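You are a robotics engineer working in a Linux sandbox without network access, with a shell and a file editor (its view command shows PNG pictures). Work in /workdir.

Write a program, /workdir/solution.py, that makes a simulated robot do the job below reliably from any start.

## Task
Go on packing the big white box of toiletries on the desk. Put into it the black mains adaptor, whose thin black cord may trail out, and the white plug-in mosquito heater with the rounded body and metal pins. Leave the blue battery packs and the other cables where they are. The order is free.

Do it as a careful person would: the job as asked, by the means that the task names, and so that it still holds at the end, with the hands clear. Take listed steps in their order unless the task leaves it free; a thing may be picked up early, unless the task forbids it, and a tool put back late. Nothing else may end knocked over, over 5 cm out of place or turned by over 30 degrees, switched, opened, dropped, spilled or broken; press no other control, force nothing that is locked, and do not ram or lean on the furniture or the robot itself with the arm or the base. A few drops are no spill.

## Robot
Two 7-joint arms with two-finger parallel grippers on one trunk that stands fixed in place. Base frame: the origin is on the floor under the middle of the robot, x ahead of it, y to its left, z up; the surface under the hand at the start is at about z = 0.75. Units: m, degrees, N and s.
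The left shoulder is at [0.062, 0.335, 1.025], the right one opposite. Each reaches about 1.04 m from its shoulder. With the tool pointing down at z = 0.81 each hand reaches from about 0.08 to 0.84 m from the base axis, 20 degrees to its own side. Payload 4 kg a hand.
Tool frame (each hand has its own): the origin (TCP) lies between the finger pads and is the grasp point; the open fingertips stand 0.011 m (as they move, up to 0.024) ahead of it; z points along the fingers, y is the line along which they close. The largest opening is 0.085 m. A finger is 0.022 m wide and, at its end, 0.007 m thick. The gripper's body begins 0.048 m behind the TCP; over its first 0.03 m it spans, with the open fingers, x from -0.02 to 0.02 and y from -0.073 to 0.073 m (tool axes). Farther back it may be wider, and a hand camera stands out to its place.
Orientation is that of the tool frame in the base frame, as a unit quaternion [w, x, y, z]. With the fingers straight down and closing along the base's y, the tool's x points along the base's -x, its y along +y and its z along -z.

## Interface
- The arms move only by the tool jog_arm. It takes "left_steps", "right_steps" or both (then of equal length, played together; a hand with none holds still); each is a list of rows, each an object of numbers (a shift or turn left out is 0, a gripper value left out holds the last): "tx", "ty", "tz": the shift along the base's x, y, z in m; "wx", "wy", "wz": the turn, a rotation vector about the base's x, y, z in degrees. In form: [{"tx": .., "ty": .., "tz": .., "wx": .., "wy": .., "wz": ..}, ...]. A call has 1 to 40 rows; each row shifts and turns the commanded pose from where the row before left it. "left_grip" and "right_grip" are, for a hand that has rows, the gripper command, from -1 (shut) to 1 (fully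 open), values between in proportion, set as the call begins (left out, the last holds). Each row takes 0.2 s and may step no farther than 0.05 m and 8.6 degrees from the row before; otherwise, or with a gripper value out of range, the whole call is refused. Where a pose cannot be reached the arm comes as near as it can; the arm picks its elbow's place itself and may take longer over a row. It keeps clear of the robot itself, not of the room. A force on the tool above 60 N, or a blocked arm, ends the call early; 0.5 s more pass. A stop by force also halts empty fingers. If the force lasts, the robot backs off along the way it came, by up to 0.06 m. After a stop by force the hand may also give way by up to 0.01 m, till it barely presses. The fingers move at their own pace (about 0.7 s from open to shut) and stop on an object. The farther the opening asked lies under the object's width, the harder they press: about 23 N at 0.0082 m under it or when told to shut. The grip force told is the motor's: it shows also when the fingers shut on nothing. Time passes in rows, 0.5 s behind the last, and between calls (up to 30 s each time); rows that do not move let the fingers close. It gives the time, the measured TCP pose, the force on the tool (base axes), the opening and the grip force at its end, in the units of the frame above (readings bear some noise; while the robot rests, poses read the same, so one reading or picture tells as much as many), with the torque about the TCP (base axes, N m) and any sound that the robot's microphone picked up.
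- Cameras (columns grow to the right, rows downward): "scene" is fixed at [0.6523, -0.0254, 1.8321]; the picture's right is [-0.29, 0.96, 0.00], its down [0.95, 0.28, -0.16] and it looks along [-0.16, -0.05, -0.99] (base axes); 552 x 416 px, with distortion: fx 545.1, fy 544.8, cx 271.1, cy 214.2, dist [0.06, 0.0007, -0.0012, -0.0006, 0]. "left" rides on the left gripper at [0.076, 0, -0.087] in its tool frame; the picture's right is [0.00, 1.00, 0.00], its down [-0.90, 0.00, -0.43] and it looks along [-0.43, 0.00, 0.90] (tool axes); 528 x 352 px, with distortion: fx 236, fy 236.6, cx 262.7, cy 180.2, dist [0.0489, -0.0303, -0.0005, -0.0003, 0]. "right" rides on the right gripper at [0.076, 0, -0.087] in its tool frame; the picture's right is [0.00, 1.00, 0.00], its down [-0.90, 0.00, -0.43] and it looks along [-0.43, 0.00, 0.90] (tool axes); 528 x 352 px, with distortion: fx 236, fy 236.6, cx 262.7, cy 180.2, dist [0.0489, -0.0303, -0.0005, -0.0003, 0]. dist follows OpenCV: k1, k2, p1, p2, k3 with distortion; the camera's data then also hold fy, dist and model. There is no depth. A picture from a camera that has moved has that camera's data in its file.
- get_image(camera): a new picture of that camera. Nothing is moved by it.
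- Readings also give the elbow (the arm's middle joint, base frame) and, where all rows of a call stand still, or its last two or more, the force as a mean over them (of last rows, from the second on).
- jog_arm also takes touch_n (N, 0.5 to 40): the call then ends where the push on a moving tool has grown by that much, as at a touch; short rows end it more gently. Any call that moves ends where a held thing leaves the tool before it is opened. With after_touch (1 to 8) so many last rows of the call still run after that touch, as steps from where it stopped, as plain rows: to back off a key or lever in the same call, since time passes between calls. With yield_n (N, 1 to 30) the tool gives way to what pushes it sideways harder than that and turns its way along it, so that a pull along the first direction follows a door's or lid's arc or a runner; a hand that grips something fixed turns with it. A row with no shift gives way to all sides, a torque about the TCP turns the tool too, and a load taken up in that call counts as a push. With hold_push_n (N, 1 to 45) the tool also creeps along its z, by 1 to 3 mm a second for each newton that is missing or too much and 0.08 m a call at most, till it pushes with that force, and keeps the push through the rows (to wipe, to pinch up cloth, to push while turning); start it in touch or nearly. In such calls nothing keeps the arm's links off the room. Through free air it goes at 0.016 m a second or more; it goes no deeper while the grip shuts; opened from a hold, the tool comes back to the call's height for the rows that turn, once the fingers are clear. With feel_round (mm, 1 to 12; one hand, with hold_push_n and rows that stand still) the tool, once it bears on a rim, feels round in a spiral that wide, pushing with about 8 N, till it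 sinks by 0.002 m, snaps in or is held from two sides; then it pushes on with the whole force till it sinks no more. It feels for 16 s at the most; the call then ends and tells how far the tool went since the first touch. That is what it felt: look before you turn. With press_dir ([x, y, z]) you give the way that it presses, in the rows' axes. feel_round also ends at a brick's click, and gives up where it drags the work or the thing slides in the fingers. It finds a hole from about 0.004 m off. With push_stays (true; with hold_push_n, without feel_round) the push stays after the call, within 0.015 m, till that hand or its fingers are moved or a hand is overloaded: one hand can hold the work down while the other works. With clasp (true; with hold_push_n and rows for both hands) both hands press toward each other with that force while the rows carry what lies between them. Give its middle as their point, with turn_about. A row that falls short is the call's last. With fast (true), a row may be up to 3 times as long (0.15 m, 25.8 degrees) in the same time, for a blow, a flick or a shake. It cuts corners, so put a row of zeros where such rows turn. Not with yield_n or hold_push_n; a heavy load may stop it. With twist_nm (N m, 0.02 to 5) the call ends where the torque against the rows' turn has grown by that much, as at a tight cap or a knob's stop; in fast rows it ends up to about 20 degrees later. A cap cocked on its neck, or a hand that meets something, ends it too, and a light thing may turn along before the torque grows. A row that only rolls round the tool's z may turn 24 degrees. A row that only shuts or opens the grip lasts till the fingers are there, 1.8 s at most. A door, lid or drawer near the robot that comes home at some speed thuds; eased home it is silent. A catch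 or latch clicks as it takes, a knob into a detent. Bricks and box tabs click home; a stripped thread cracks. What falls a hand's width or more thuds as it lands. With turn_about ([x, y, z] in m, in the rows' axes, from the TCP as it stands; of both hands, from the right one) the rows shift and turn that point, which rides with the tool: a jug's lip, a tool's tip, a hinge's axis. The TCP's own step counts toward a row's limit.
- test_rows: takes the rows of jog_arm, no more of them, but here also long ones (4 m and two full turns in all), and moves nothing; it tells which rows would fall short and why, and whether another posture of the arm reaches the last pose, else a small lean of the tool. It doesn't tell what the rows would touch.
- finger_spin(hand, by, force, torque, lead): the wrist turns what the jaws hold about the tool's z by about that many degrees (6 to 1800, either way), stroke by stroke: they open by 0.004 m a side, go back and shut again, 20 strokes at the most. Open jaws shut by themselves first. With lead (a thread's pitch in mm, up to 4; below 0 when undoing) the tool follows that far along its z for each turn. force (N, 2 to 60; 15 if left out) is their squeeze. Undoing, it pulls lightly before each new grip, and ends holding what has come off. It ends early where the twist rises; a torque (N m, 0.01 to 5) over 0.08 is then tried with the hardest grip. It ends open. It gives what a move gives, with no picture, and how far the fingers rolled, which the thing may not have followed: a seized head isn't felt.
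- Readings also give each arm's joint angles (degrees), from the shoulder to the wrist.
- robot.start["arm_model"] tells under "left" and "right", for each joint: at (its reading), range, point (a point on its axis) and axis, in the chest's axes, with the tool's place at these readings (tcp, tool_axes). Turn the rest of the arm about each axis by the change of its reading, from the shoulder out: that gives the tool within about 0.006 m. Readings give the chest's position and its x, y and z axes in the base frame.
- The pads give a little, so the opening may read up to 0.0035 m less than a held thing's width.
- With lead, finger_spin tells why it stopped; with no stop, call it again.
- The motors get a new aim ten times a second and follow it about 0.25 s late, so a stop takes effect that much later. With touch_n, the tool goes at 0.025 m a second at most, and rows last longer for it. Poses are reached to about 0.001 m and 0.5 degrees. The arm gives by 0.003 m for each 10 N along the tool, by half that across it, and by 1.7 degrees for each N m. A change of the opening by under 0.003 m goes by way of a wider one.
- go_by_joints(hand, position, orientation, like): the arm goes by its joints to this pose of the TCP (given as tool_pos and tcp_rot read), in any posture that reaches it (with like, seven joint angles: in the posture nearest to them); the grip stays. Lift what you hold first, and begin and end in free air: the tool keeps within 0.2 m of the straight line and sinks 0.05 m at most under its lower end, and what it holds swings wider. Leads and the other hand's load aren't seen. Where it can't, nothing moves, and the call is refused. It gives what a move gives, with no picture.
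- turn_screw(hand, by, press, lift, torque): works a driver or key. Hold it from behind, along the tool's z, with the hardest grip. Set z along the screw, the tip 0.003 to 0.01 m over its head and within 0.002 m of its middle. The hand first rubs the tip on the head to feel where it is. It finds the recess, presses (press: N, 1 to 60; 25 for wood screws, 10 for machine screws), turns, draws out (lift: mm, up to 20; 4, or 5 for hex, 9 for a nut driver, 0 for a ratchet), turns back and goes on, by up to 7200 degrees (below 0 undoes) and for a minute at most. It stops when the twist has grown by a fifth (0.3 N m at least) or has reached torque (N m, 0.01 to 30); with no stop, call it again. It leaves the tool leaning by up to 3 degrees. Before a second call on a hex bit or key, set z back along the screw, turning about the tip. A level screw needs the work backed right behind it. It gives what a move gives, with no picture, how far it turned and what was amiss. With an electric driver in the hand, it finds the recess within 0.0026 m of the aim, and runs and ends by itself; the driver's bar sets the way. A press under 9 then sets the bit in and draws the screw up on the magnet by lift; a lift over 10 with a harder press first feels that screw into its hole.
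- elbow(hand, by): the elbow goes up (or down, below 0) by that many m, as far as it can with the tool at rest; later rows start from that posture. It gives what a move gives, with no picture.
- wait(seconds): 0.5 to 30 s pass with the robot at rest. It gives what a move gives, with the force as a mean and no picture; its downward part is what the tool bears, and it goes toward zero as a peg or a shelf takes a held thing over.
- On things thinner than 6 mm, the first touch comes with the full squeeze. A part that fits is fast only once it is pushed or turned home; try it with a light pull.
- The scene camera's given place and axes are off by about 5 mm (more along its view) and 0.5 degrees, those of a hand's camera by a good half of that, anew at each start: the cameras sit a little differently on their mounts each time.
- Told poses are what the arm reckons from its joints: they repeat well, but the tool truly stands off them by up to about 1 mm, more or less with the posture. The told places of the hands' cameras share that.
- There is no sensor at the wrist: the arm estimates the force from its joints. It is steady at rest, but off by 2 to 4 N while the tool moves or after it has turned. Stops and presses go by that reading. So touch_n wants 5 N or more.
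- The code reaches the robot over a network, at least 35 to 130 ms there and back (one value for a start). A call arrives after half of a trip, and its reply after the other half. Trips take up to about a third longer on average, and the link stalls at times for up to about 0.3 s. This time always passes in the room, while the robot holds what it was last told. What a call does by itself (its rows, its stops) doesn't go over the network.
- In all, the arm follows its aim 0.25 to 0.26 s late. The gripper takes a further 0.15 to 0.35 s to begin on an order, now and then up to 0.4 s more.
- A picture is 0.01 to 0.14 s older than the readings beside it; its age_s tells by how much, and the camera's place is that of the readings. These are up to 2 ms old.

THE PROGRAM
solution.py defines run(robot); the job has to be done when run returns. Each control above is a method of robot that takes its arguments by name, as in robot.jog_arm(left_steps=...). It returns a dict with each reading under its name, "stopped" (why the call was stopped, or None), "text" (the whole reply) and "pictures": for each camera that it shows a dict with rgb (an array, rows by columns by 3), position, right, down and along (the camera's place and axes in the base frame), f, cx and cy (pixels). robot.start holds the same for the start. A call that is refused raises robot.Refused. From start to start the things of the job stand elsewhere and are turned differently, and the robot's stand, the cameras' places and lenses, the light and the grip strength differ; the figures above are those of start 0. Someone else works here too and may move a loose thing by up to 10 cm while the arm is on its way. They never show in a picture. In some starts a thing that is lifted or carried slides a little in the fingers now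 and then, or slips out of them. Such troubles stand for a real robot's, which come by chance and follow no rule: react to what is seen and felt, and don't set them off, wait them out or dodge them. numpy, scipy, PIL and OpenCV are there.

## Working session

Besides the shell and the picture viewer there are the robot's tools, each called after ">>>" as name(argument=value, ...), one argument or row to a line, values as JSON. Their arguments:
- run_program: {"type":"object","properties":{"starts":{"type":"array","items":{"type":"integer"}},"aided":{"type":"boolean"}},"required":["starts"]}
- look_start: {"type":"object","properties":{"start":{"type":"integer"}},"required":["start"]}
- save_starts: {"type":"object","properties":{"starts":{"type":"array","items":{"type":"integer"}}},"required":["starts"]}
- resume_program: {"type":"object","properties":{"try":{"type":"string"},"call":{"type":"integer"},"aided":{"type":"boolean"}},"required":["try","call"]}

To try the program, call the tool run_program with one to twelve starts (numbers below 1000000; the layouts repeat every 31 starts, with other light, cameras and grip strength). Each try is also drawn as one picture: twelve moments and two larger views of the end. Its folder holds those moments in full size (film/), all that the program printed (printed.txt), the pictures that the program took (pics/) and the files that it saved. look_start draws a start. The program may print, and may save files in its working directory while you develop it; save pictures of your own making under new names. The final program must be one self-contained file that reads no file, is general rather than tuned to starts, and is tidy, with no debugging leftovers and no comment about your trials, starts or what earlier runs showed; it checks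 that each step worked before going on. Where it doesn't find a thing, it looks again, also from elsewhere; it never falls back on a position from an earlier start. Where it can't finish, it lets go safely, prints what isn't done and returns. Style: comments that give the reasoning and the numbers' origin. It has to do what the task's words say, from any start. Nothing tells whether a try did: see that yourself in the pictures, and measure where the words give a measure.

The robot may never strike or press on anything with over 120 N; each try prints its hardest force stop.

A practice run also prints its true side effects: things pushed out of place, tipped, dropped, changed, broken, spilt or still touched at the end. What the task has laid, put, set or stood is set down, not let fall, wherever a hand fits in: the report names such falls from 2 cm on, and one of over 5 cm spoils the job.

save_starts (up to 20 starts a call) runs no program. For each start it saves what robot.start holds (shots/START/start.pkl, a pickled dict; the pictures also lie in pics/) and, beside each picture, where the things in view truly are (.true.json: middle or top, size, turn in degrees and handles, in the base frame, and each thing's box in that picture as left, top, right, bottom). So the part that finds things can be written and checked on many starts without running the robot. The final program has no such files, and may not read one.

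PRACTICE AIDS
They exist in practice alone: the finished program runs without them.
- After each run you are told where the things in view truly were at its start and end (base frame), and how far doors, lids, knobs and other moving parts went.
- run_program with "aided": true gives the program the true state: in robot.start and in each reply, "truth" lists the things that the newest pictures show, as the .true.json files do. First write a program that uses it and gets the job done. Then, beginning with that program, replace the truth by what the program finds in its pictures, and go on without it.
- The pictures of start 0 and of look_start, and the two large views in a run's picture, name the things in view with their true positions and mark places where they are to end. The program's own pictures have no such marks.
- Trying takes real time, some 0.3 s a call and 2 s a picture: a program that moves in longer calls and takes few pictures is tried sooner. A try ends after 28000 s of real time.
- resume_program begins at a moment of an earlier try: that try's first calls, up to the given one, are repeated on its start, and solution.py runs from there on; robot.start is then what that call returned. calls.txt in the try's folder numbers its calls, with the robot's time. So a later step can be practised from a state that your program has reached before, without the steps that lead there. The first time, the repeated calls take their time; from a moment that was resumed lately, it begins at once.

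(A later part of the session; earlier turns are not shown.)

View /workdir/dev/a.png

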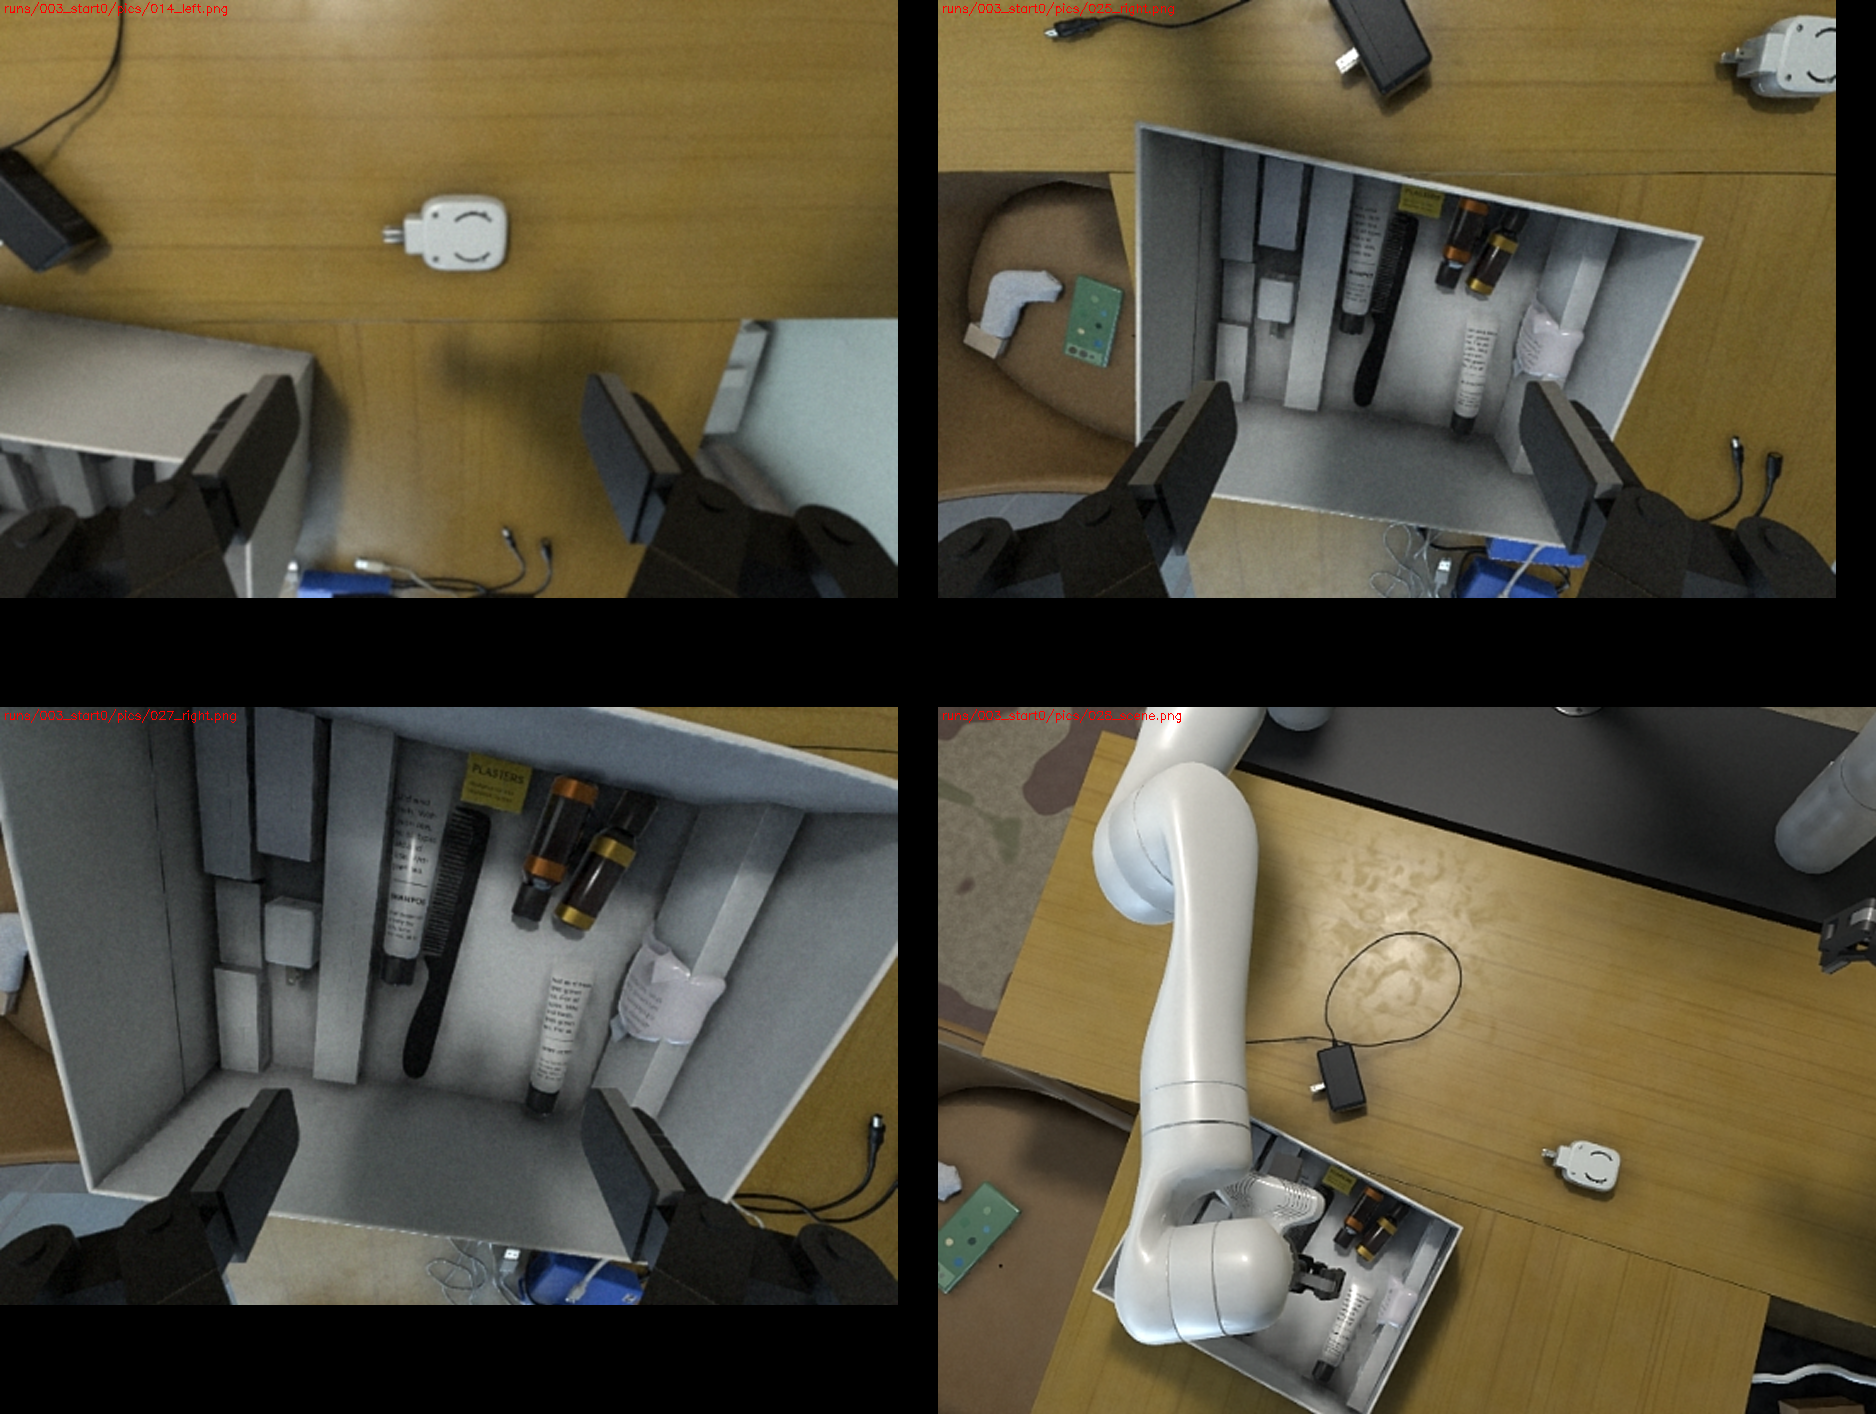

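View /workdir/dev/b.png

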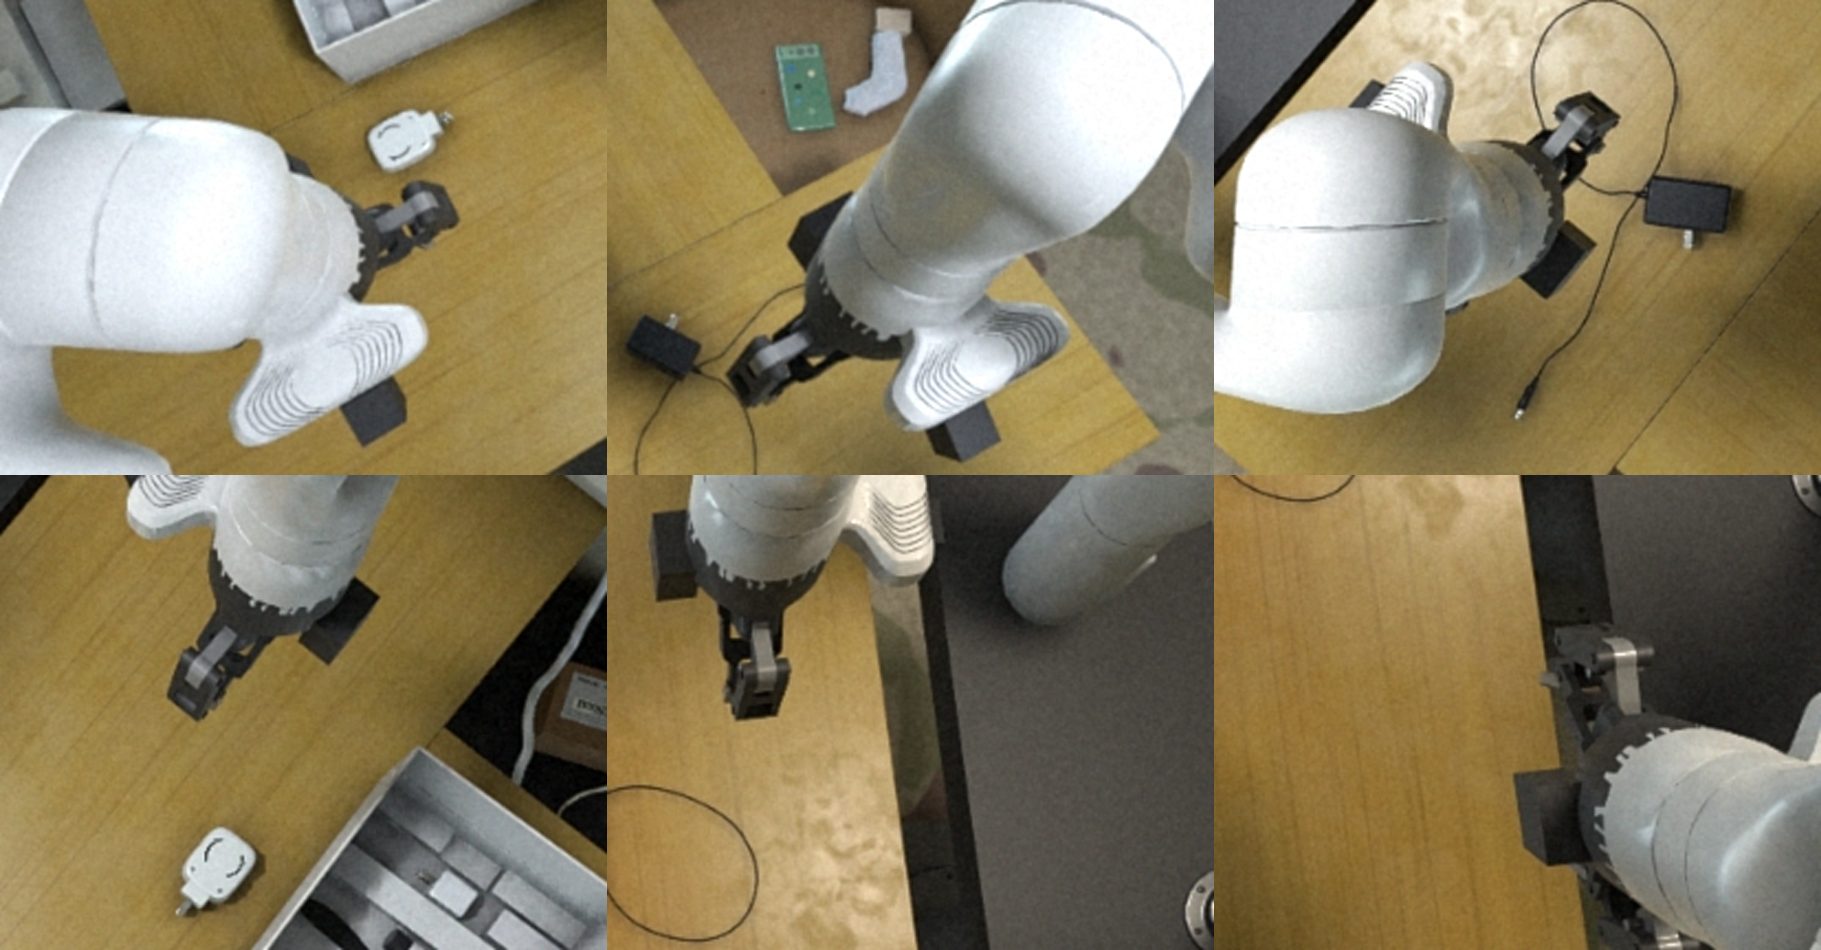

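```bash
cd /workdir; cat > dev/lib0.py <<'E'
import numpy as np, pickle, time
from scipy.spatial.transform import Rotation as Rot

def quat_to_R(q): return Rot.from_quat([q[1],q[2],q[3],q[0]]).as_matrix()
def R_to_quat(R):
    q=Rot.from_matrix(R).as_quat(); return [float(q[3]),float(q[0]),float(q[1]),float(q[2])]
DOWN=np.diag([-1.,1.,-1.])
def rz(a): return Rot.from_euler('z',a,degrees=True).as_matrix()
def ry(a): return Rot.from_euler('y',a,degrees=True).as_matrix()
def rx(a): return Rot.from_euler('x',a,degrees=True).as_matrix()
# pitch>0: camera side goes up
def ori(yaw,pitch=0,roll=0): return rz(yaw)@rx(roll)@ry(pitch)@DOWN
class H:
    def __init__(s,robot):
        s.robot=robot; s.r=robot.start; s.ang={'left':np.zeros(3),'right':np.zeros(3)}; s.log=[]
    def pose(s,h): return np.array(s.r[h+'_tool_pos']),quat_to_R(s.r[h+'_tcp_rot'])
    def go(s,h,p,ang=None,step=0.04,**k):
        p0,R0=s.pose(h); a0=s.ang[h]; a1=a0 if ang is None else np.array(ang,float)
        p=np.array(p,float)
        n=max(1,int(np.ceil(max(np.linalg.norm(p-p0)/step,np.linalg.norm(a1-a0)/7.5))))
        rows=[];Rp=R0
        for i in range(1,n+1):
            R=ori(*(a0+(a1-a0)*i/n)); w=Rot.from_matrix(R@Rp.T).as_rotvec(degrees=True); Rp=R; d=(p-p0)/n
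            rows.append(dict(tx=d[0],ty=d[1],tz=d[2],wx=w[0],wy=w[1],wz=w[2]))
        s.ang[h]=a1
        for i in range(0,n,40):
            r=s.robot.jog_arm(**{h+'_steps':rows[i:i+40]},**k); s.r=r
        print('go',h,np.round(p,3),a1,'->',r[h+'_tool_pos'],round(np.degrees(Rot.from_matrix(s.pose(h)[1]@ori(*a1).T).magnitude()),1),r['stopped'],r['time_s'],r[h+'_joint angles'],'F',r[h+'_force'],'w',r[h+'_width'],r[h+'_grip_force'])
        return r
    def grip(s,h,w):
        r=s.robot.jog_arm(**{h+'_steps':[{'tx':0}],h+'_grip':w/0.085*2-1}); s.r=r
        print('grip',h,w,r[h+'_width'],r[h+'_grip_force'],r['time_s'],r[h+'_force'],r['stopped'])
    def pic(s,c,tag=''):
        r=s.robot.get_image(camera=c); s.log.append(dict(tag=tag,cam=c,pic=r['pictures'][c],truth=r.get('truth'),state={k:v for k,v in s.r.items() if k not in('pictures','truth','text')}))
        return r
    def save(s): pickle.dump(s.log,open('log.pkl','wb'))
E
cat dev/lib0.py - > solution.py <<'E'
def run(robot):
    h=H(robot)
    h.go('left',[0.35,0.45,1.15],(0,0,0))
    h.go('right',[0.6,-0.1,1.15],(0,-45,0))
    h.go('right',[0.7,-0.03,1.3],(0,-90,0))
    h.pic('scene')
    h.grip('right',0.06); h.pic('scene')
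    h.grip('right',0.04); h.pic('scene')
    h.grip('right',0.0); h.pic('scene')
    h.grip('right',0.085)
    r=robot.jog_arm(right_steps=[dict(wx=7.5)]*12); h.r=r; print(r['text'])
    h.pic('scene')
    r=robot.jog_arm(right_steps=[dict(wx=7.5)]*12); h.r=r; print(r['text'])
    h.pic('scene')
    h.save()
E
```

```text
(no output)
```

>>> run_program(
  starts=[0],
)

```text
start 0: the program ran to its end; ended at 20 s after 15 calls; force stops 0; side effects: none; picture: runs/004_start0/film.png
truly, at the start (base frame, m): black mains adaptor middle [0.514, -0.144, 0.765], turned -92.0 degrees; big white box middle [0.724, -0.129, 0.812], turned 79.0 degrees; white plug-in mosquito heater middle [0.53, 0.158, 0.764], turned -90.0 degrees; black cord of the mains adaptor middle [0.424, -0.147, 0.756]
truly, at the end (base frame, m): black mains adaptor middle [0.514, -0.144, 0.765], turned -92.0 degrees; big white box middle [0.724, -0.127, 0.812], turned 79.0 degrees; white plug-in mosquito heater middle [0.53, 0.158, 0.764], turned -90.0 degrees
go left [0.35 0.45 1.15] [0. 0. 0.] -> [0.3507, 0.4507, 1.1499] 0.1 None 3.4 [79.1, -22.2, 73.0, 88.9, 21.2, 97.4, 175.5] F [0.0, 2.6, -0.2] w 0.0851 0.0
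go right [ 0.6  -0.1   1.15] [  0. -45.   0.] -> [0.6, -0.1001, 1.1495] 0.2 None 5.3 [-1.0, 18.2, -49.4, 89.0, 55.3, 54.6, 113.0] F [-1.4, -0.5, 0.3] w 0.0851 0.0
go right [ 0.7  -0.03  1.3 ] [  0. -90.   0.] -> [0.6999, -0.0294, 1.3008] 0.2 None 7.3 [19.7, 25.2, -33.3, 89.2, 117.8, 57.8, 66.0] F [-1.6, -0.5, -0.2] w 0.0851 0.0
grip right 0.06 0.06 0.0 8.7 [-1.7, 0.1, -1.0] None
grip right 0.04 0.0399 0.1 10.1 [-2.0, -0.2, -0.7] None
grip right 0.0 0.0 16.9 11.7 [-1.6, -0.5, -0.8] None
grip right 0.085 0.0851 0.0 13.6 [-0.6, -1.1, -0.7] None
time_s: 16.7
left_tool_pos: [0.3506, 0.4502, 1.1501]
left_tcp_rot: [0.0, 0.0, 1.0, 0.0]
left_force: [-1.2, 0.5, -0.1]
left_ft_torque: [-0.12, -0.29, 0.14]
left_width: 0.0851
left_grip_force: 0.0
left_joint angles: [78.9, -22.0, 72.8, 89.0, 21.2, 97.3, 175.5]
left_elbow: [0.0399, 0.4811, 1.417]
right_tool_pos: [0.7004, -0.0296, 1.3004]
right_tcp_rot: [0.501, 0.502, 0.498, 0.498]
right_force: [-1.7, 0.7, 1.0]
right_ft_torque: [0.01, 0.41, -0.61]
right_width: 0.0851
right_grip_force: 0.1
right_joint angles: [11.6, 29.2, -47.9, 88.5, 121.0, 64.4, -19.7]
right_elbow: [0.259, -0.2972, 1.394]
right joints allow a turn about the tool's z of: [210.0, -200.0]
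chest position: [-0.0, -0.0002, 1.025]
chest axes: [[1.0, 0.0, 0.0], [0.0, 1.0, 0.0], [0.0, 0.0, 1.0]]
time_s: 19.9
left_tool_pos: [0.3506, 0.4502, 1.1501]
left_tcp_rot: [0.0, 0.0, 1.0, 0.0]
left_force: [-1.0, 1.0, -0.5]
left_ft_torque: [-0.19, -0.29, 0.09]
left_width: 0.0851
left_grip_force: 0.1
left_joint angles: [78.9, -22.0, 72.8, 89.0, 21.2, 97.3, 175.5]
left_elbow: [0.0399, 0.4811, 1.417]
right_tool_pos: [0.7002, -0.0306, 1.3011]
right_tcp_rot: [-0.001, 0.708, 0.001, 0.707]
right_force: [-0.7, 0.9, 2.6]
right_ft_torque: [0.03, 0.14, -0.2]
right_width: 0.0851
right_grip_force: 0.1
right_joint angles: [3.2, 36.1, -65.9, 88.5, 127.3, 72.9, -103.2]
right_elbow: [0.304, -0.3251, 1.3679]
right joints allow a turn about the tool's z of: [120.0, -290.0]
chest position: [-0.0, -0.0002, 1.025]
chest axes: [[1.0, 0.0, 0.0], [0.0, 1.0, 0.0], [0.0, 0.0, 1.0]]
```

```bash
ls /workdir/runs/*
```

```text
/workdir/runs/003_start0:
calls.txt
film
film.png
pics
printed.txt
solution.py

/workdir/runs/004_start0:
calls.txt
film
film.png
log.pkl
pics
printed.txt
solution.py
```

```bash
cd /workdir; cat > dev/cam.py <<'E'
import numpy as np, cv2
def project(pic,P):
    d=np.asarray(P,float)-pic['position']
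    z=d@pic['along']; x=d@pic['right']/z; y=d@pic['down']/z
    k1,k2,p1,p2,k3=pic['dist']; r2=x*x+y*y; s=1+r2*(k1+r2*(k2+r2*k3))
    return np.stack([pic['cx']+pic['f']*(x*s+2*p1*x*y+p2*(r2+2*x*x)),pic['cy']+pic['fy']*(y*s+p1*(r2+2*y*y)+2*p2*x*y)],-1)
E
python3 - <<'E'
import sys; sys.path.insert(0,'dev')
from cam import *; from lib0 import *
L=pickle.load(open('runs/004_start0/log.pkl','rb'))
out=[]
for i,e in enumerate(L):
    p=np.array(e['state']['right_tool_pos']); R=quat_to_R(e['state']['right_tcp_rot'])
    ax=0 if i==4 else 1
    zs=np.arange(0.04,-0.26,-0.0005); us=np.arange(-0.13,0.13,0.0005)
    U,Z=np.meshgrid(us,zs)
    P=p+U[...,None]*R[:,ax]+Z[...,None]*R[:,2]
    uv=project(e['pic'],P).astype(np.float32)
    im=cv2.remap(e['pic']['rgb'][...,::-1],uv[...,0],uv[...,1],cv2.INTER_CUBIC)
    im=(255*(im/255.)**0.6).astype(np.uint8)
    for k in range(-12,13,2):
        x=int((k/100+0.13)/0.0005); cv2.line(im,(x,0),(x,600),(0,255,255) if k else (0,0,255),1); cv2.putText(im,str(k),(x,12),0,0.4,(0,0,255))
    for k in range(2,-26,-2):
        y=int((0.04-k/100)/0.0005); cv2.line(im,(0,y),(520,y),(0,255,255) if k else (0,0,255),1); cv2.putText(im,str(k),(0,y),0,0.4,(0,0,255))
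    out.append(im); print(R.T@(e['pic']['position']-p))
cv2.imwrite('dev/a.png',np.vstack([np.hstack(out[:3]),np.hstack(out[3:])]))
E
```

```text
[-0.5313      0.00386533 -0.04761112]
[-0.53153339  0.00436661 -0.0464091 ]
[-0.53136703  0.0045     -0.047049  ]
[-0.53136717  0.0045     -0.047149  ]
[ 0.0043931   0.5316473  -0.04866203]
[ 0.53093178 -0.00533645 -0.04863559]
```

View /workdir/dev/a.png

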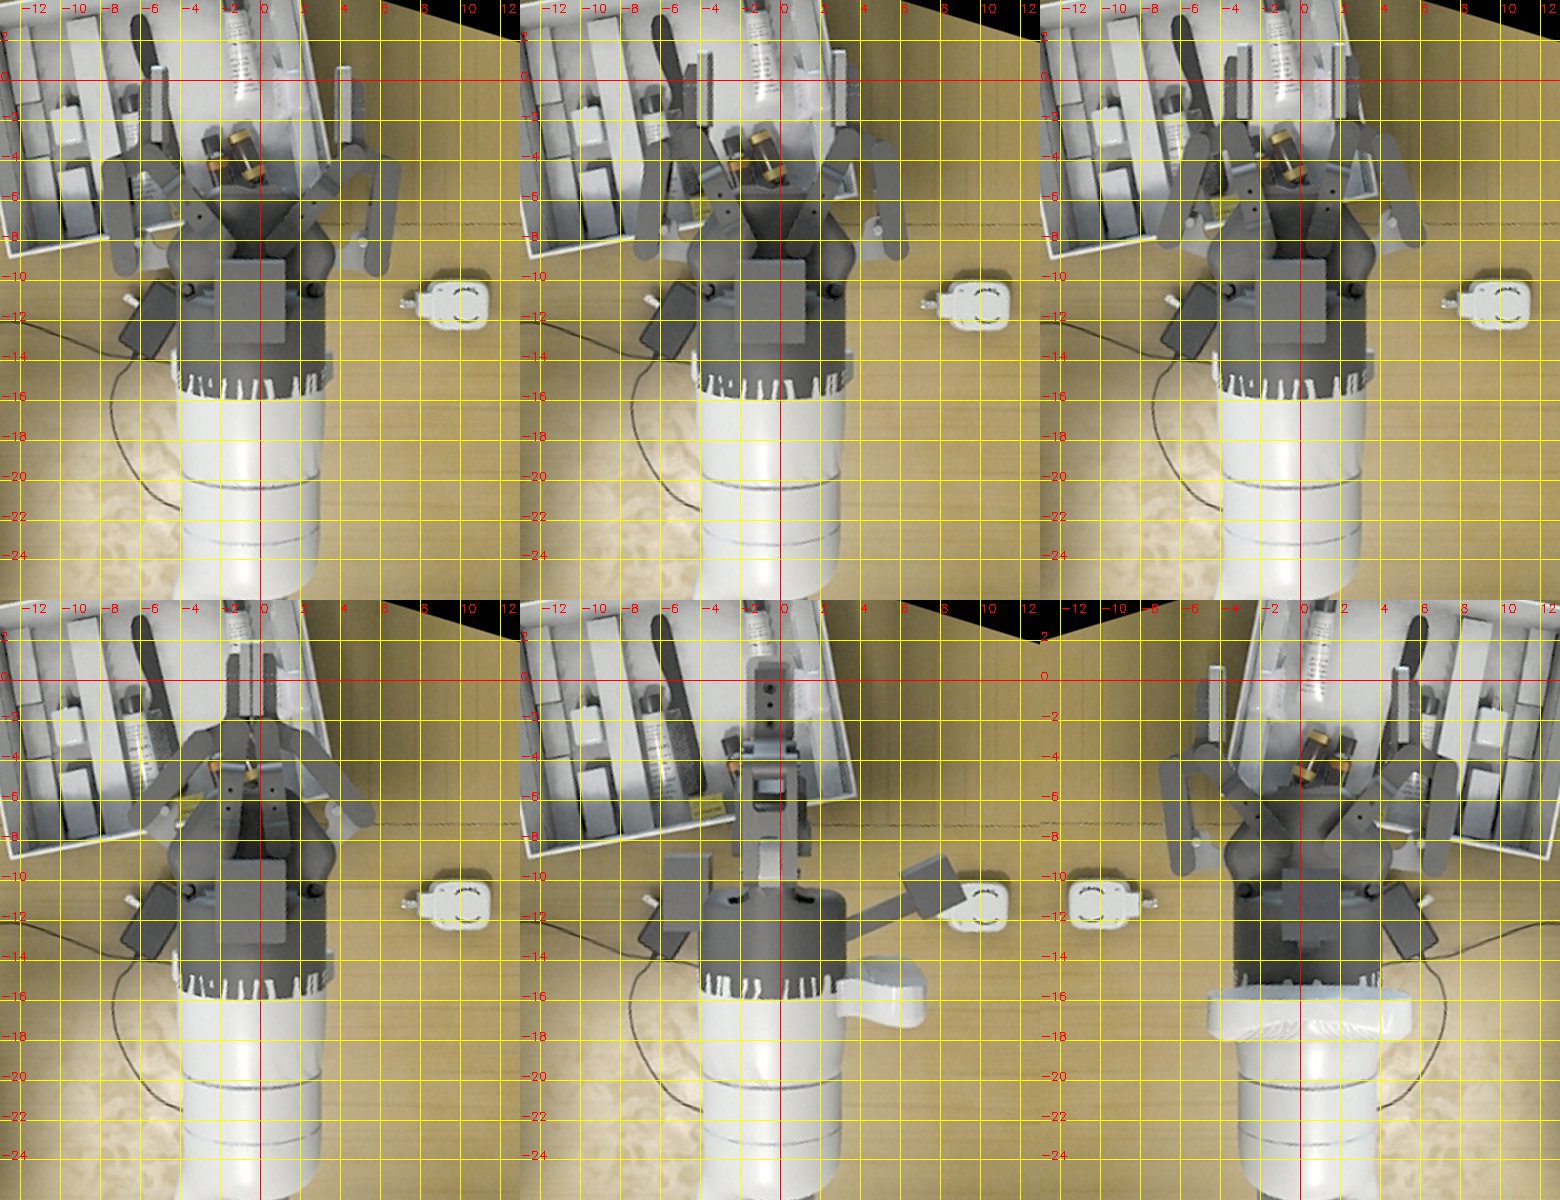

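```bash
cd /workdir; cat dev/lib0.py - > solution.py <<'E'
CAM=np.array([0.076,0,-0.087])
def run(robot):
    h=H(robot)
    T={t['name']:t for t in robot.start['truth']}
    a=np.array(T['black mains adaptor']['centre']); he=np.array(T['white plug-in mosquito heater']['centre']); b=np.array(T['big white box']['centre']); byaw=(T['big white box']['yaw']%180)-90
    def cam_at(hand,c,ang,tag):
        h.go(hand,np.array(c)-ori(*ang)@CAM,ang,step=0.05); h.pic(hand,tag)
    def lower(hand,dz,step):
        r=robot.jog_arm(**{hand+'_steps':[dict(tz=-step)]*min(40,int(dz/step))},touch_n=5); h.r=r
        print('lower',r[hand+'_tool_pos'],r['stopped'],r[hand+'_force'],r['time_s'],r[hand+'_width']); return r
    def do(hand,s,o,yaw,w,off,dy):
        for dx,dyy in [(-0.02,-0.06),(-0.02,0.0),(-0.02,0.06),(0.03,0.0)][::int(s)]:
            cam_at(hand,[b[0]+dx,b[1]+dyy,1.08],(s*180,25,0),'box')
        cam_at(hand,[o[0],o[1],1.06],(yaw,25,0),'above')
        cam_at(hand,[o[0]-0.02,o[1],0.95],(yaw,25,0),'near')
        ang=(yaw,25,0); R=ori(*ang)
        g=np.array([o[0],o[1],0.778])+rz(yaw)@np.array([off,0,0])
        h.go(hand,g+[0,0,0.05],ang); h.pic(hand,'pre')
        h.go(hand,g,ang,step=0.01,touch_n=8); h.pic(hand,'at')
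        h.grip(hand,0.0); h.pic(hand,'shut')
        h.grip(hand,h.r[hand+'_width']-0.014)
        h.go(hand,[g[0],g[1],0.94],ang,step=0.025); h.pic(hand,'lifted'); h.pic('scene','lifted')
        p=b+rz(byaw)@np.array([0.008,dy,0]); ang=(s*180+byaw,25,0)
        h.go(hand,[p[0],p[1],0.94],ang,step=0.025); h.pic(hand,'over'); h.pic('scene','over')
        h.go(hand,[p[0],p[1],0.83],ang,step=0.01,touch_n=6); h.pic(hand,'in')
        for i in range(3):
            r=lower(hand,0.02,0.002)
            if r['stopped']: print(r['text']); break
        r=robot.wait(seconds=0.5); print(r[hand+'_force'],r[hand+'_tool_pos'])
        h.pic(hand,'down')
        h.grip(hand,h.r[hand+'_width']+0.012); h.pic(hand,'open')
        h.go(hand,[p[0],p[1],0.94],ang,step=0.02); h.pic(hand,'after')
        h.go(hand,[0.42,s*0.36,1.08],(s*150,20,0),step=0.05)
    h.go('right',[0.42,-0.36,1.08],(0,0,0))
    h.go('left',[0.5,0.2,1.05],(120,15,0),step=0.05)
    do('left',1,he+[0,0.012,0],90,0.051,0.006,0.055)
    h.go('right',[0.5,-0.2,1.05],(-120,15,0),step=0.05)
    do('right',-1,a,-155,0.04,0.02,-0.04)
    h.pic('scene','end')
    h.save()
E
```

```text
(no output)
```

>>> run_program(
  starts=[4,16,2],
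  aided=true,
)

```text
start 4: the program ran to its end; ended at 91 s after 76 calls; force stops 0; side effects: none; picture: runs/005_start4/film.png
truly, at the start (base frame, m): black mains adaptor middle [0.514, -0.094, 0.765], turned -92.0 degrees; big white box middle [0.713, 0.007, 0.812], turned 88.0 degrees; white plug-in mosquito heater middle [0.53, 0.208, 0.764], turned -90.0 degrees; black cord of the mains adaptor middle [0.424, -0.097, 0.756]; barrel plug of the mains adaptor middle [0.512, -0.303, 0.754], turned -169.0 degrees; cap of the toner bottle middle [0.617, 0.091, 0.765], turned -92.0 degrees; white carton of cotton buds middle [0.635, -0.091, 0.765], turned 88.0 degrees; white carton of thread middle [0.642, -0.125, 0.762], turned 88.0 degrees
truly, at the end (base frame, m): black mains adaptor middle [0.745, -0.047, 0.789], turned -67.0 degrees; big white box middle [0.713, 0.007, 0.812], turned 88.0 degrees; white plug-in mosquito heater middle [0.741, 0.059, 0.774], turned 103.0 degrees
028, 0.8279] 0.5 None 65.2 [28.9, 30.6, 0.8, 121.5, 20.0, 3.3, -22.6] F [-1.2, 1.9, -0.8] w 0.0851 0.1
go right [ 0.496 -0.102  0.778] [-155.   25.    0.] -> [0.496, -0.1031, 0.7781] 0.3 None 67.8 [32.2, 38.0, 5.7, 123.3, 18.7, -6.6, -22.9] F [2.7, 1.8, -2.4] w 0.0851 0.0
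grip right 0.0 0.0444 40.5 70.0 [2.7, 2.1, 0.0] None
grip right 0.030400000000000003 0.0444 40.6 70.8 [2.2, 2.1, 0.1] None
go right [ 0.496 -0.102  0.94 ] [-155.   25.    0.] -> [0.4951, -0.1025, 0.9391] 0.1 None 72.8 [16.7, 18.0, -14.7, 113.6, 15.7, 24.7, -17.8] F [1.4, 0.7, -2.6] w 0.0444 39.9
go right [ 0.72  -0.033  0.94 ] [-182.   25.    0.] -> [0.7193, -0.0337, 0.9402] 0.4 None 75.5 [29.8, 47.0, 0.4, 59.9, 16.0, 52.6, -38.8] F [-0.1, -0.7, -3.1] w 0.0432 37.0
go right [ 0.72  -0.033  0.83 ] [-182.   25.    0.] -> [0.7199, -0.034, 0.8294] 0.6 None 80.7 [30.3, 53.9, 2.3, 67.0, 16.6, 39.0, -42.2] F [0.9, 0.6, -0.7] w 0.0432 36.8
lower [0.7205, -0.0335, 0.8121] stopped in row 10 (right hand): the force on the tool changed by as much as was asked; the commanded pose now lies on the row's line, as far along as the tool got [-0.2, 0.0, 2.4] 83.7 0.0432
time_s: 83.7
left_tool_pos: [0.4208, 0.3591, 1.0794]
left_tcp_rot: [0.047, 0.952, -0.253, 0.169]
left_force: [-0.4, -1.7, 1.5]
left_ft_torque: [0.23, 0.07, 0.1]
left_width: 0.0633
left_grip_force: 0.0
left_joint angles: [-27.8, -3.1, -9.7, 106.9, -17.3, 63.5, 53.8]
left_elbow: [0.0361, 0.324, 1.445]
right_tool_pos: [0.7205, -0.0335, 0.8121]
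right_tcp_rot: [0.002, 0.977, -0.016, 0.215]
right_force: [-0.2, 0.0, 2.4]
right_ft_torque: [-0.08, 0.04, 0.11]
right_width: 0.0432
right_grip_force: 36.5
right_joint angles: [30.8, 55.2, 3.1, 67.8, 16.9, 36.6, -43.2]
right_elbow: [0.36, -0.157, 1.2649]
right joints allow a turn about the tool's z of: [180.0, -240.0]
chest position: [0.0, -0.0, 1.0248]
chest axes: [[1.0, 0.0, 0.0], [0.0, 1.0, 0.0], [0.0, 0.0, 1.0]]
stopped in row 10 (right hand): the force on the tool changed by as much as was asked; the commanded pose now lies on the row's line, as far along as the tool got
[0.6, 0.3, 1.5] [0.7193, -0.0335, 0.8122]
grip right 0.0552 0.0552 0.2 86.0 [0.8, 0.4, 0.6] None
go right [ 0.72  -0.033  0.94 ] [-182.   25.    0.] -> [0.7199, -0.0341, 0.9401] 0.3 None 88.1 [29.7, 47.0, 0.9, 59.8, 14.7, 52.5, -37.9] F [0.4, -1.7, 0.6] w 0.0552 0.1
go right [ 0.42 -0.36  1.08] [-150.   20.    0.] -> [0.4195, -0.3593, 1.0801] 0.2 None 91.0 [-21.8, -3.5, -4.2, 107.1, -16.6, 63.3, 53.5] F [-0.8, -0.9, 1.7] w 0.0552 0.0

start 16: the program ran to its end; ended at 93 s after 76 calls; force stops 0; side effects: comb does not stay where it was left; picture: runs/005_start16/film.png
truly, at the start (base frame, m): black mains adaptor middle [0.514, -0.194, 0.765], turned -92.0 degrees; big white box middle [0.731, -0.042, 0.812], turned -90.0 degrees; white plug-in mosquito heater middle [0.53, 0.108, 0.764], turned -90.0 degrees; black cord of the mains adaptor middle [0.424, -0.197, 0.756]; barrel plug of the mains adaptor middle [0.512, -0.403, 0.754], turned -169.0 degrees; cap of the body lotion tube middle [0.635, -0.127, 0.767], turned -89.0 degrees; white carton of cotton pads middle [0.659, 0.091, 0.762], turned -90.0 degrees; white tube of body lotion middle [0.688,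 -0.126, 0.76], turned -89.0 degrees; broad white shoe cloth carton middle [0.733, -0.165, 0.762], turned -90.0 degrees
truly, at the end (base frame, m): black mains adaptor middle [0.774, -0.081, 0.783], turned 106.0 degrees; big white box middle [0.731, -0.042, 0.812], turned -90.0 degrees; white plug-in mosquito heater middle [0.759, 0.014, 0.786], turned -102.0 degrees; barrel plug of the mains adaptor middle [0.606, -0.11, 0.78], turned 60.0 degrees; cap of the body lotion tube middle [0.635, -0.128, 0.767], turned -88.0 degrees
.7, -15.8] F [0.5, -1.6, 1.9] w 0.0853 0.1
go right [ 0.496 -0.202  0.778] [-155.   25.    0.] -> [0.4957, -0.2027, 0.779] 0.4 None 67.5 [12.3, 36.2, -0.3, 129.7, 25.9, -11.5, -13.7] F [-0.3, 1.2, 0.2] w 0.0853 0.1
grip right 0.0 0.0433 33.7 69.7 [-1.2, 1.1, 2.0] None
grip right 0.0293 0.0433 33.4 70.6 [-0.9, 1.2, 2.2] None
go right [ 0.496 -0.202  0.94 ] [-155.   25.    0.] -> [0.4952, -0.2021, 0.9389] 0.3 None 72.6 [-19.3, 17.5, -39.5, 118.8, 18.5, 23.7, -7.0] F [0.2, 0.1, -2.1] w 0.0433 33.1
go right [ 0.739 -0.082  0.94 ] [-180.   25.    0.] -> [0.7397, -0.0816, 0.9398] 0.1 None 75.8 [17.2, 47.1, -15.4, 61.5, 27.9, 52.0, -38.9] F [-0.5, 1.0, -1.2] w 0.0433 33.3
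go right [ 0.739 -0.082  0.83 ] [-180.   25.    0.] -> [0.738, -0.0817, 0.8293] 0.1 None 81.1 [19.2, 53.5, -10.5, 69.4, 30.7, 37.7, -45.0] F [0.6, -0.9, -0.4] w 0.0433 32.9
lower [0.7385, -0.082, 0.8103] None [0.8, 0.2, 0.4] 83.8 0.0433
lower [0.7389, -0.0816, 0.8059] stopped in row 6 (right hand): the force on the tool changed by as much as was asked; the commanded pose now lies on the row's line, as far along as the tool got [0.2, 0.3, 0.3] 85.6 0.0433
time_s: 85.6
left_tool_pos: [0.4209, 0.3594, 1.08]
left_tcp_rot: [0.045, 0.951, -0.253, 0.171]
left_force: [-1.4, 0.2, 0.2]
left_ft_torque: [0.07, -0.29, -0.2]
left_width: 0.0624
left_grip_force: 0.1
left_joint angles: [-6.3, -3.9, 10.3, 107.6, -15.7, 62.7, 52.0]
left_elbow: [0.032, 0.3321, 1.445]
right_tool_pos: [0.7389, -0.0816, 0.8059]
right_tcp_rot: [0.001, 0.976, 0.0, 0.22]
right_force: [0.2, 0.3, 0.3]
right_ft_torque: [-0.04, -0.03, 0.01]
right_width: 0.0433
right_grip_force: 32.7
right_joint angles: [19.6, 55.4, -9.8, 70.3, 32.6, 35.1, -47.3]
right_elbow: [0.388, -0.2191, 1.264]
right joints allow a turn about the tool's z of: [190.0, -240.0]
chest position: [0.0, 0.0001, 1.0248]
chest axes: [[1.0, 0.0, 0.0], [0.0, 1.0, 0.0], [0.0, 0.0, 1.0]]
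stopped in row 6 (right hand): the force on the tool changed by as much as was asked; the commanded pose now lies on the row's line, as far along as the tool got
[0.1, 0.2, 0.2] [0.7388, -0.0816, 0.8059]
grip right 0.0553 0.0552 0.1 88.1 [-0.7, -0.1, 0.4] None
go right [ 0.739 -0.082  0.94 ] [-180.   25.    0.] -> [0.7387, -0.0828, 0.9402] 0.1 None 90.2 [17.6, 46.9, -14.5, 61.7, 27.2, 51.9, -38.7] F [-1.4, -0.4, -1.7] w 0.0552 0.1
go right [ 0.42 -0.36  1.08] [-150.   20.    0.] -> [0.4189, -0.3603, 1.0803] 0.4 None 93.1 [-49.4, -3.5, -29.4, 106.7, -18.9, 63.9, 56.2] F [-1.3, 0.0, -2.2] w 0.0552 0.0

start 2: the program ran to its end; ended at 89 s after 76 calls; force stops 0; side effects: none; picture: runs/005_start2/film.png
truly, at the start (base frame, m): black mains adaptor middle [0.514, -0.144, 0.765], turned -92.0 degrees; big white box middle [0.745, 0.031, 0.812], turned -84.0 degrees; white plug-in mosquito heater middle [0.53, 0.158, 0.764], turned -90.0 degrees; white carton of cotton pads middle [0.66, 0.156, 0.762], turned -84.0 degrees; black cord of the mains adaptor middle [0.424, -0.147, 0.756]; flat white carton of floss middle [0.725, 0.163, 0.758], turned -84.0 degrees; white usb charger middle [0.723, 0.127, 0.766], turned 5.0 degrees
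truly, at the end (base frame, m): black mains adaptor middle [0.791, -0.015, 0.782], turned -48.0 degrees; big white box middle [0.744, 0.029, 0.818], turned -84.0 degrees; white plug-in mosquito heater middle [0.764, 0.089, 0.789], turned -43.0 degrees; white carton of cotton pads middle [0.659, 0.153, 0.764], turned -84.0 degrees
9.3] F [-1.0, 1.0, 2.7] w 0.0851 0.1
go right [ 0.496 -0.152  0.778] [-155.   25.    0.] -> [0.495, -0.1528, 0.7787] 0.1 None 63.3 [21.2, 36.8, 0.5, 127.1, 12.6, -9.0, -8.8] F [1.0, 0.0, 0.2] w 0.0851 0.1
grip right 0.0 0.0445 31.2 65.4 [1.0, 0.3, 3.2] None
grip right 0.0305 0.0439 30.1 66.3 [1.2, 0.5, 3.1] None
go right [ 0.496 -0.152  0.94 ] [-155.   25.    0.] -> [0.4962, -0.1516, 0.9396] 0.0 None 68.4 [5.7, 16.1, -18.8, 116.9, 10.8, 23.2, -6.7] F [2.0, 0.5, -1.8] w 0.0439 29.6
go right [ 0.757 -0.008  0.94 ] [-174.   25.    0.] -> [0.7566, -0.0074, 0.9393] 0.3 None 71.6 [27.2, 53.1, -3.3, 47.5, 14.3, 56.7, -27.9] F [1.2, -0.3, -1.1] w 0.0439 29.3
go right [ 0.757 -0.008  0.83 ] [-174.   25.    0.] -> [0.7562, -0.0074, 0.8303] 0.3 None 76.8 [28.1, 58.7, -1.1, 56.2, 15.4, 42.6, -31.9] F [0.1, -0.4, 0.1] w 0.0439 29.5
lower [0.7562, -0.0084, 0.8102] None [-1.2, -0.4, -0.7] 79.5 0.0439
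lower [0.7574, -0.0073, 0.8068] stopped in row 6 (right hand): the force on the tool changed by as much as was asked; the commanded pose now lies on the row's line, as far along as the tool got [-0.2, 1.4, 0.4] 81.3 0.0439
time_s: 81.3
left_tool_pos: [0.4198, 0.3598, 1.0798]
left_tcp_rot: [0.044, 0.951, -0.254, 0.171]
left_force: [1.7, -0.2, -0.5]
left_ft_torque: [-0.02, 0.08, 0.17]
left_width: 0.0625
left_grip_force: 0.0
left_joint angles: [-12.5, -3.7, 4.7, 107.4, -16.2, 63.0, 52.8]
left_elbow: [0.0332, 0.3288, 1.4448]
right_tool_pos: [0.7574, -0.0073, 0.8068]
right_tcp_rot: [-0.013, 0.974, 0.05, 0.22]
right_force: [-0.2, 1.4, 0.4]
right_ft_torque: [-0.23, -0.01, -0.22]
right_width: 0.0439
right_grip_force: 29.3
right_joint angles: [28.3, 60.3, -0.5, 57.6, 15.6, 39.3, -32.6]
right_elbow: [0.3841, -0.1612, 1.233]
right joints allow a turn about the tool's z of: [180.0, -230.0]
chest position: [0.0, 0.0, 1.0248]
chest axes: [[1.0, 0.0, 0.0], [0.0, 1.0, 0.0], [0.0, 0.0, 1.0]]
stopped in row 6 (right hand): the force on the tool changed by as much as was asked; the commanded pose now lies on the row's line, as far along as the tool got
[0.4, 0.9, 1.2] [0.7567, -0.0078, 0.8072]
grip right 0.055900000000000005 0.056 0.0 83.7 [0.8, 0.5, -0.2] None
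go right [ 0.757 -0.008  0.94 ] [-174.   25.    0.] -> [0.757, -0.0085, 0.9392] 0.1 None 85.8 [27.5, 53.0, -2.4, 47.7, 13.5, 56.6, -27.8] F [0.3, 1.1, -1.7] w 0.056 0.0
go right [ 0.42 -0.36  1.08] [-150.   20.    0.] -> [0.4201, -0.3597, 1.0811] 0.3 None 88.9 [-25.0, -3.4, -7.2, 106.8, -16.9, 63.6, 53.5] F [0.9, 1.0, -1.3] w 0.056 0.1
```

```bash
ls /workdir/runs/
```

```text
003_start0
004_start0
005_start16
005_start2
005_start4
```

```bash
cd /workdir; ls -la --time-style=full-iso runs/005_start*/printed.txt; for s in 4 16 2; do grep -E '^(grip|lower|\[)' runs/005_start$s/printed.txt | cut -c1-60,200-260 | head -9; done
cat > dev/showlog.py <<'E'
import pickle,sys,cv2,numpy as np
L=pickle.load(open(sys.argv[1]+'/log.pkl','rb'))
idx=[int(i) for i in sys.argv[4:]] or range(len(L))
cols=int(sys.argv[2]); sc=float(sys.argv[3])
ims=[]
for i in idx:
    e=L[i]; im=e['pic']['rgb'][...,::-1]
    f=sc*352/im.shape[0]; im=cv2.resize(im,None,fx=f,fy=f,interpolation=cv2.INTER_CUBIC if f>1 else cv2.INTER_AREA)
    t=np.zeros((int(round(352*sc)),int(round(528*sc)),3),np.uint8); t[:im.shape[0],:im.shape[1]]=im[:t.shape[0]]
    cv2.putText(t,f"{i} {e['cam']} {e['tag']}",(3,14),0,0.5,(0,0,255),1); ims.append(t)
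while len(ims)%cols: ims.append(ims[0]*0)
cv2.imwrite('/workdir/dev/a.png',np.vstack([np.hstack(ims[i:i+cols]) for i in range(0,len(ims),cols)]))
E
python3 dev/showlog.py runs/005_start16 4 0.9 1 4 5 6 7 8 9 11 13 14 15 16 18 21 22 23 24 25 26 27 28 29 33 34
```

```text
-rw-r--r-- 1 agent agent 7662 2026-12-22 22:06:01.004037946 +0000 runs/005_start16/printed.txt
-rw-r--r-- 1 agent agent 7639 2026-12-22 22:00:47.238738944 +0000 runs/005_start2/printed.txt
-rw-r--r-- 1 agent agent 7671 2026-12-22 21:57:57.658729604 +0000 runs/005_start4/printed.txt
grip left 0.0 0.0508 42.4 25.3 [-0.1, 0.7, 0.3] None
grip left 0.0368 0.0508 43.0 26.1 [-0.2, 0.6, 0.3] None
lower [0.7229, 0.0611, 0.8095] None [-0.8, -0.2, -0.8] 39.2 
lower [0.7233, 0.0613, 0.7908] None [0.5, 0.7, 0.2] 41.8 0.0
lower [0.7238, 0.0609, 0.7864] stopped in row 5 (left hand):-1.4, 1.2] 43.5 0.0504
[-0.7, -1.7, 0.1] [0.7229, 0.0613, 0.7866]
grip left 0.0624 0.0633 0.2 45.6 [-0.6, -1.4, -0.5] None
grip right 0.0 0.0444 40.5 70.0 [2.7, 2.1, 0.0] None
grip right 0.030400000000000003 0.0444 40.6 70.8 [2.2, 2.1, 
grip left 0.0 0.0508 34.7 23.3 [0.0, 0.6, -1.5] None
grip left 0.0368 0.0508 35.0 24.2 [-0.1, 0.9, -1.5] None
lower [0.7385, 0.0137, 0.81] None [1.5, 1.1, -0.2] 37.8 0.05
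lower [0.7394, 0.0134, 0.8022] stopped in row 8 (left hand):0.8, 0.6] 40.0 0.0504
[0.5, -0.8, 0.5] [0.7394, 0.0133, 0.8022]
grip left 0.0624 0.0624 0.1 42.4 [-0.2, -1.3, -0.9] None
grip right 0.0 0.0433 33.7 69.7 [-1.2, 1.1, 2.0] None
grip right 0.0293 0.0433 33.4 70.6 [-0.9, 1.2, 2.2] None
lower [0.7385, -0.082, 0.8103] None [0.8, 0.2, 0.4] 83.8 0.0
grip left 0.0 0.0508 32.3 22.9 [-1.4, -1.5, 2.2] None
grip left 0.0368 0.0508 32.4 23.7 [-1.2, -1.4, 2.1] None
lower [0.7474, 0.0865, 0.8097] None [-1.9, 1.0, -1.0] 36.9 0
lower [0.7474, 0.0859, 0.8028] stopped in row 7 (left hand):.4, -0.2] 38.9 0.0508
[3.1, -0.3, -0.7] [0.7474, 0.0858, 0.8028]
grip left 0.0628 0.0625 0.1 41.1 [2.7, -0.3, -1.4] None
grip right 0.0 0.0445 31.2 65.4 [1.0, 0.3, 3.2] None
grip right 0.0305 0.0439 30.1 66.3 [1.2, 0.5, 3.1] None
lower [0.7562, -0.0084, 0.8102] None [-1.2, -0.4, -0.7] 79.5
```

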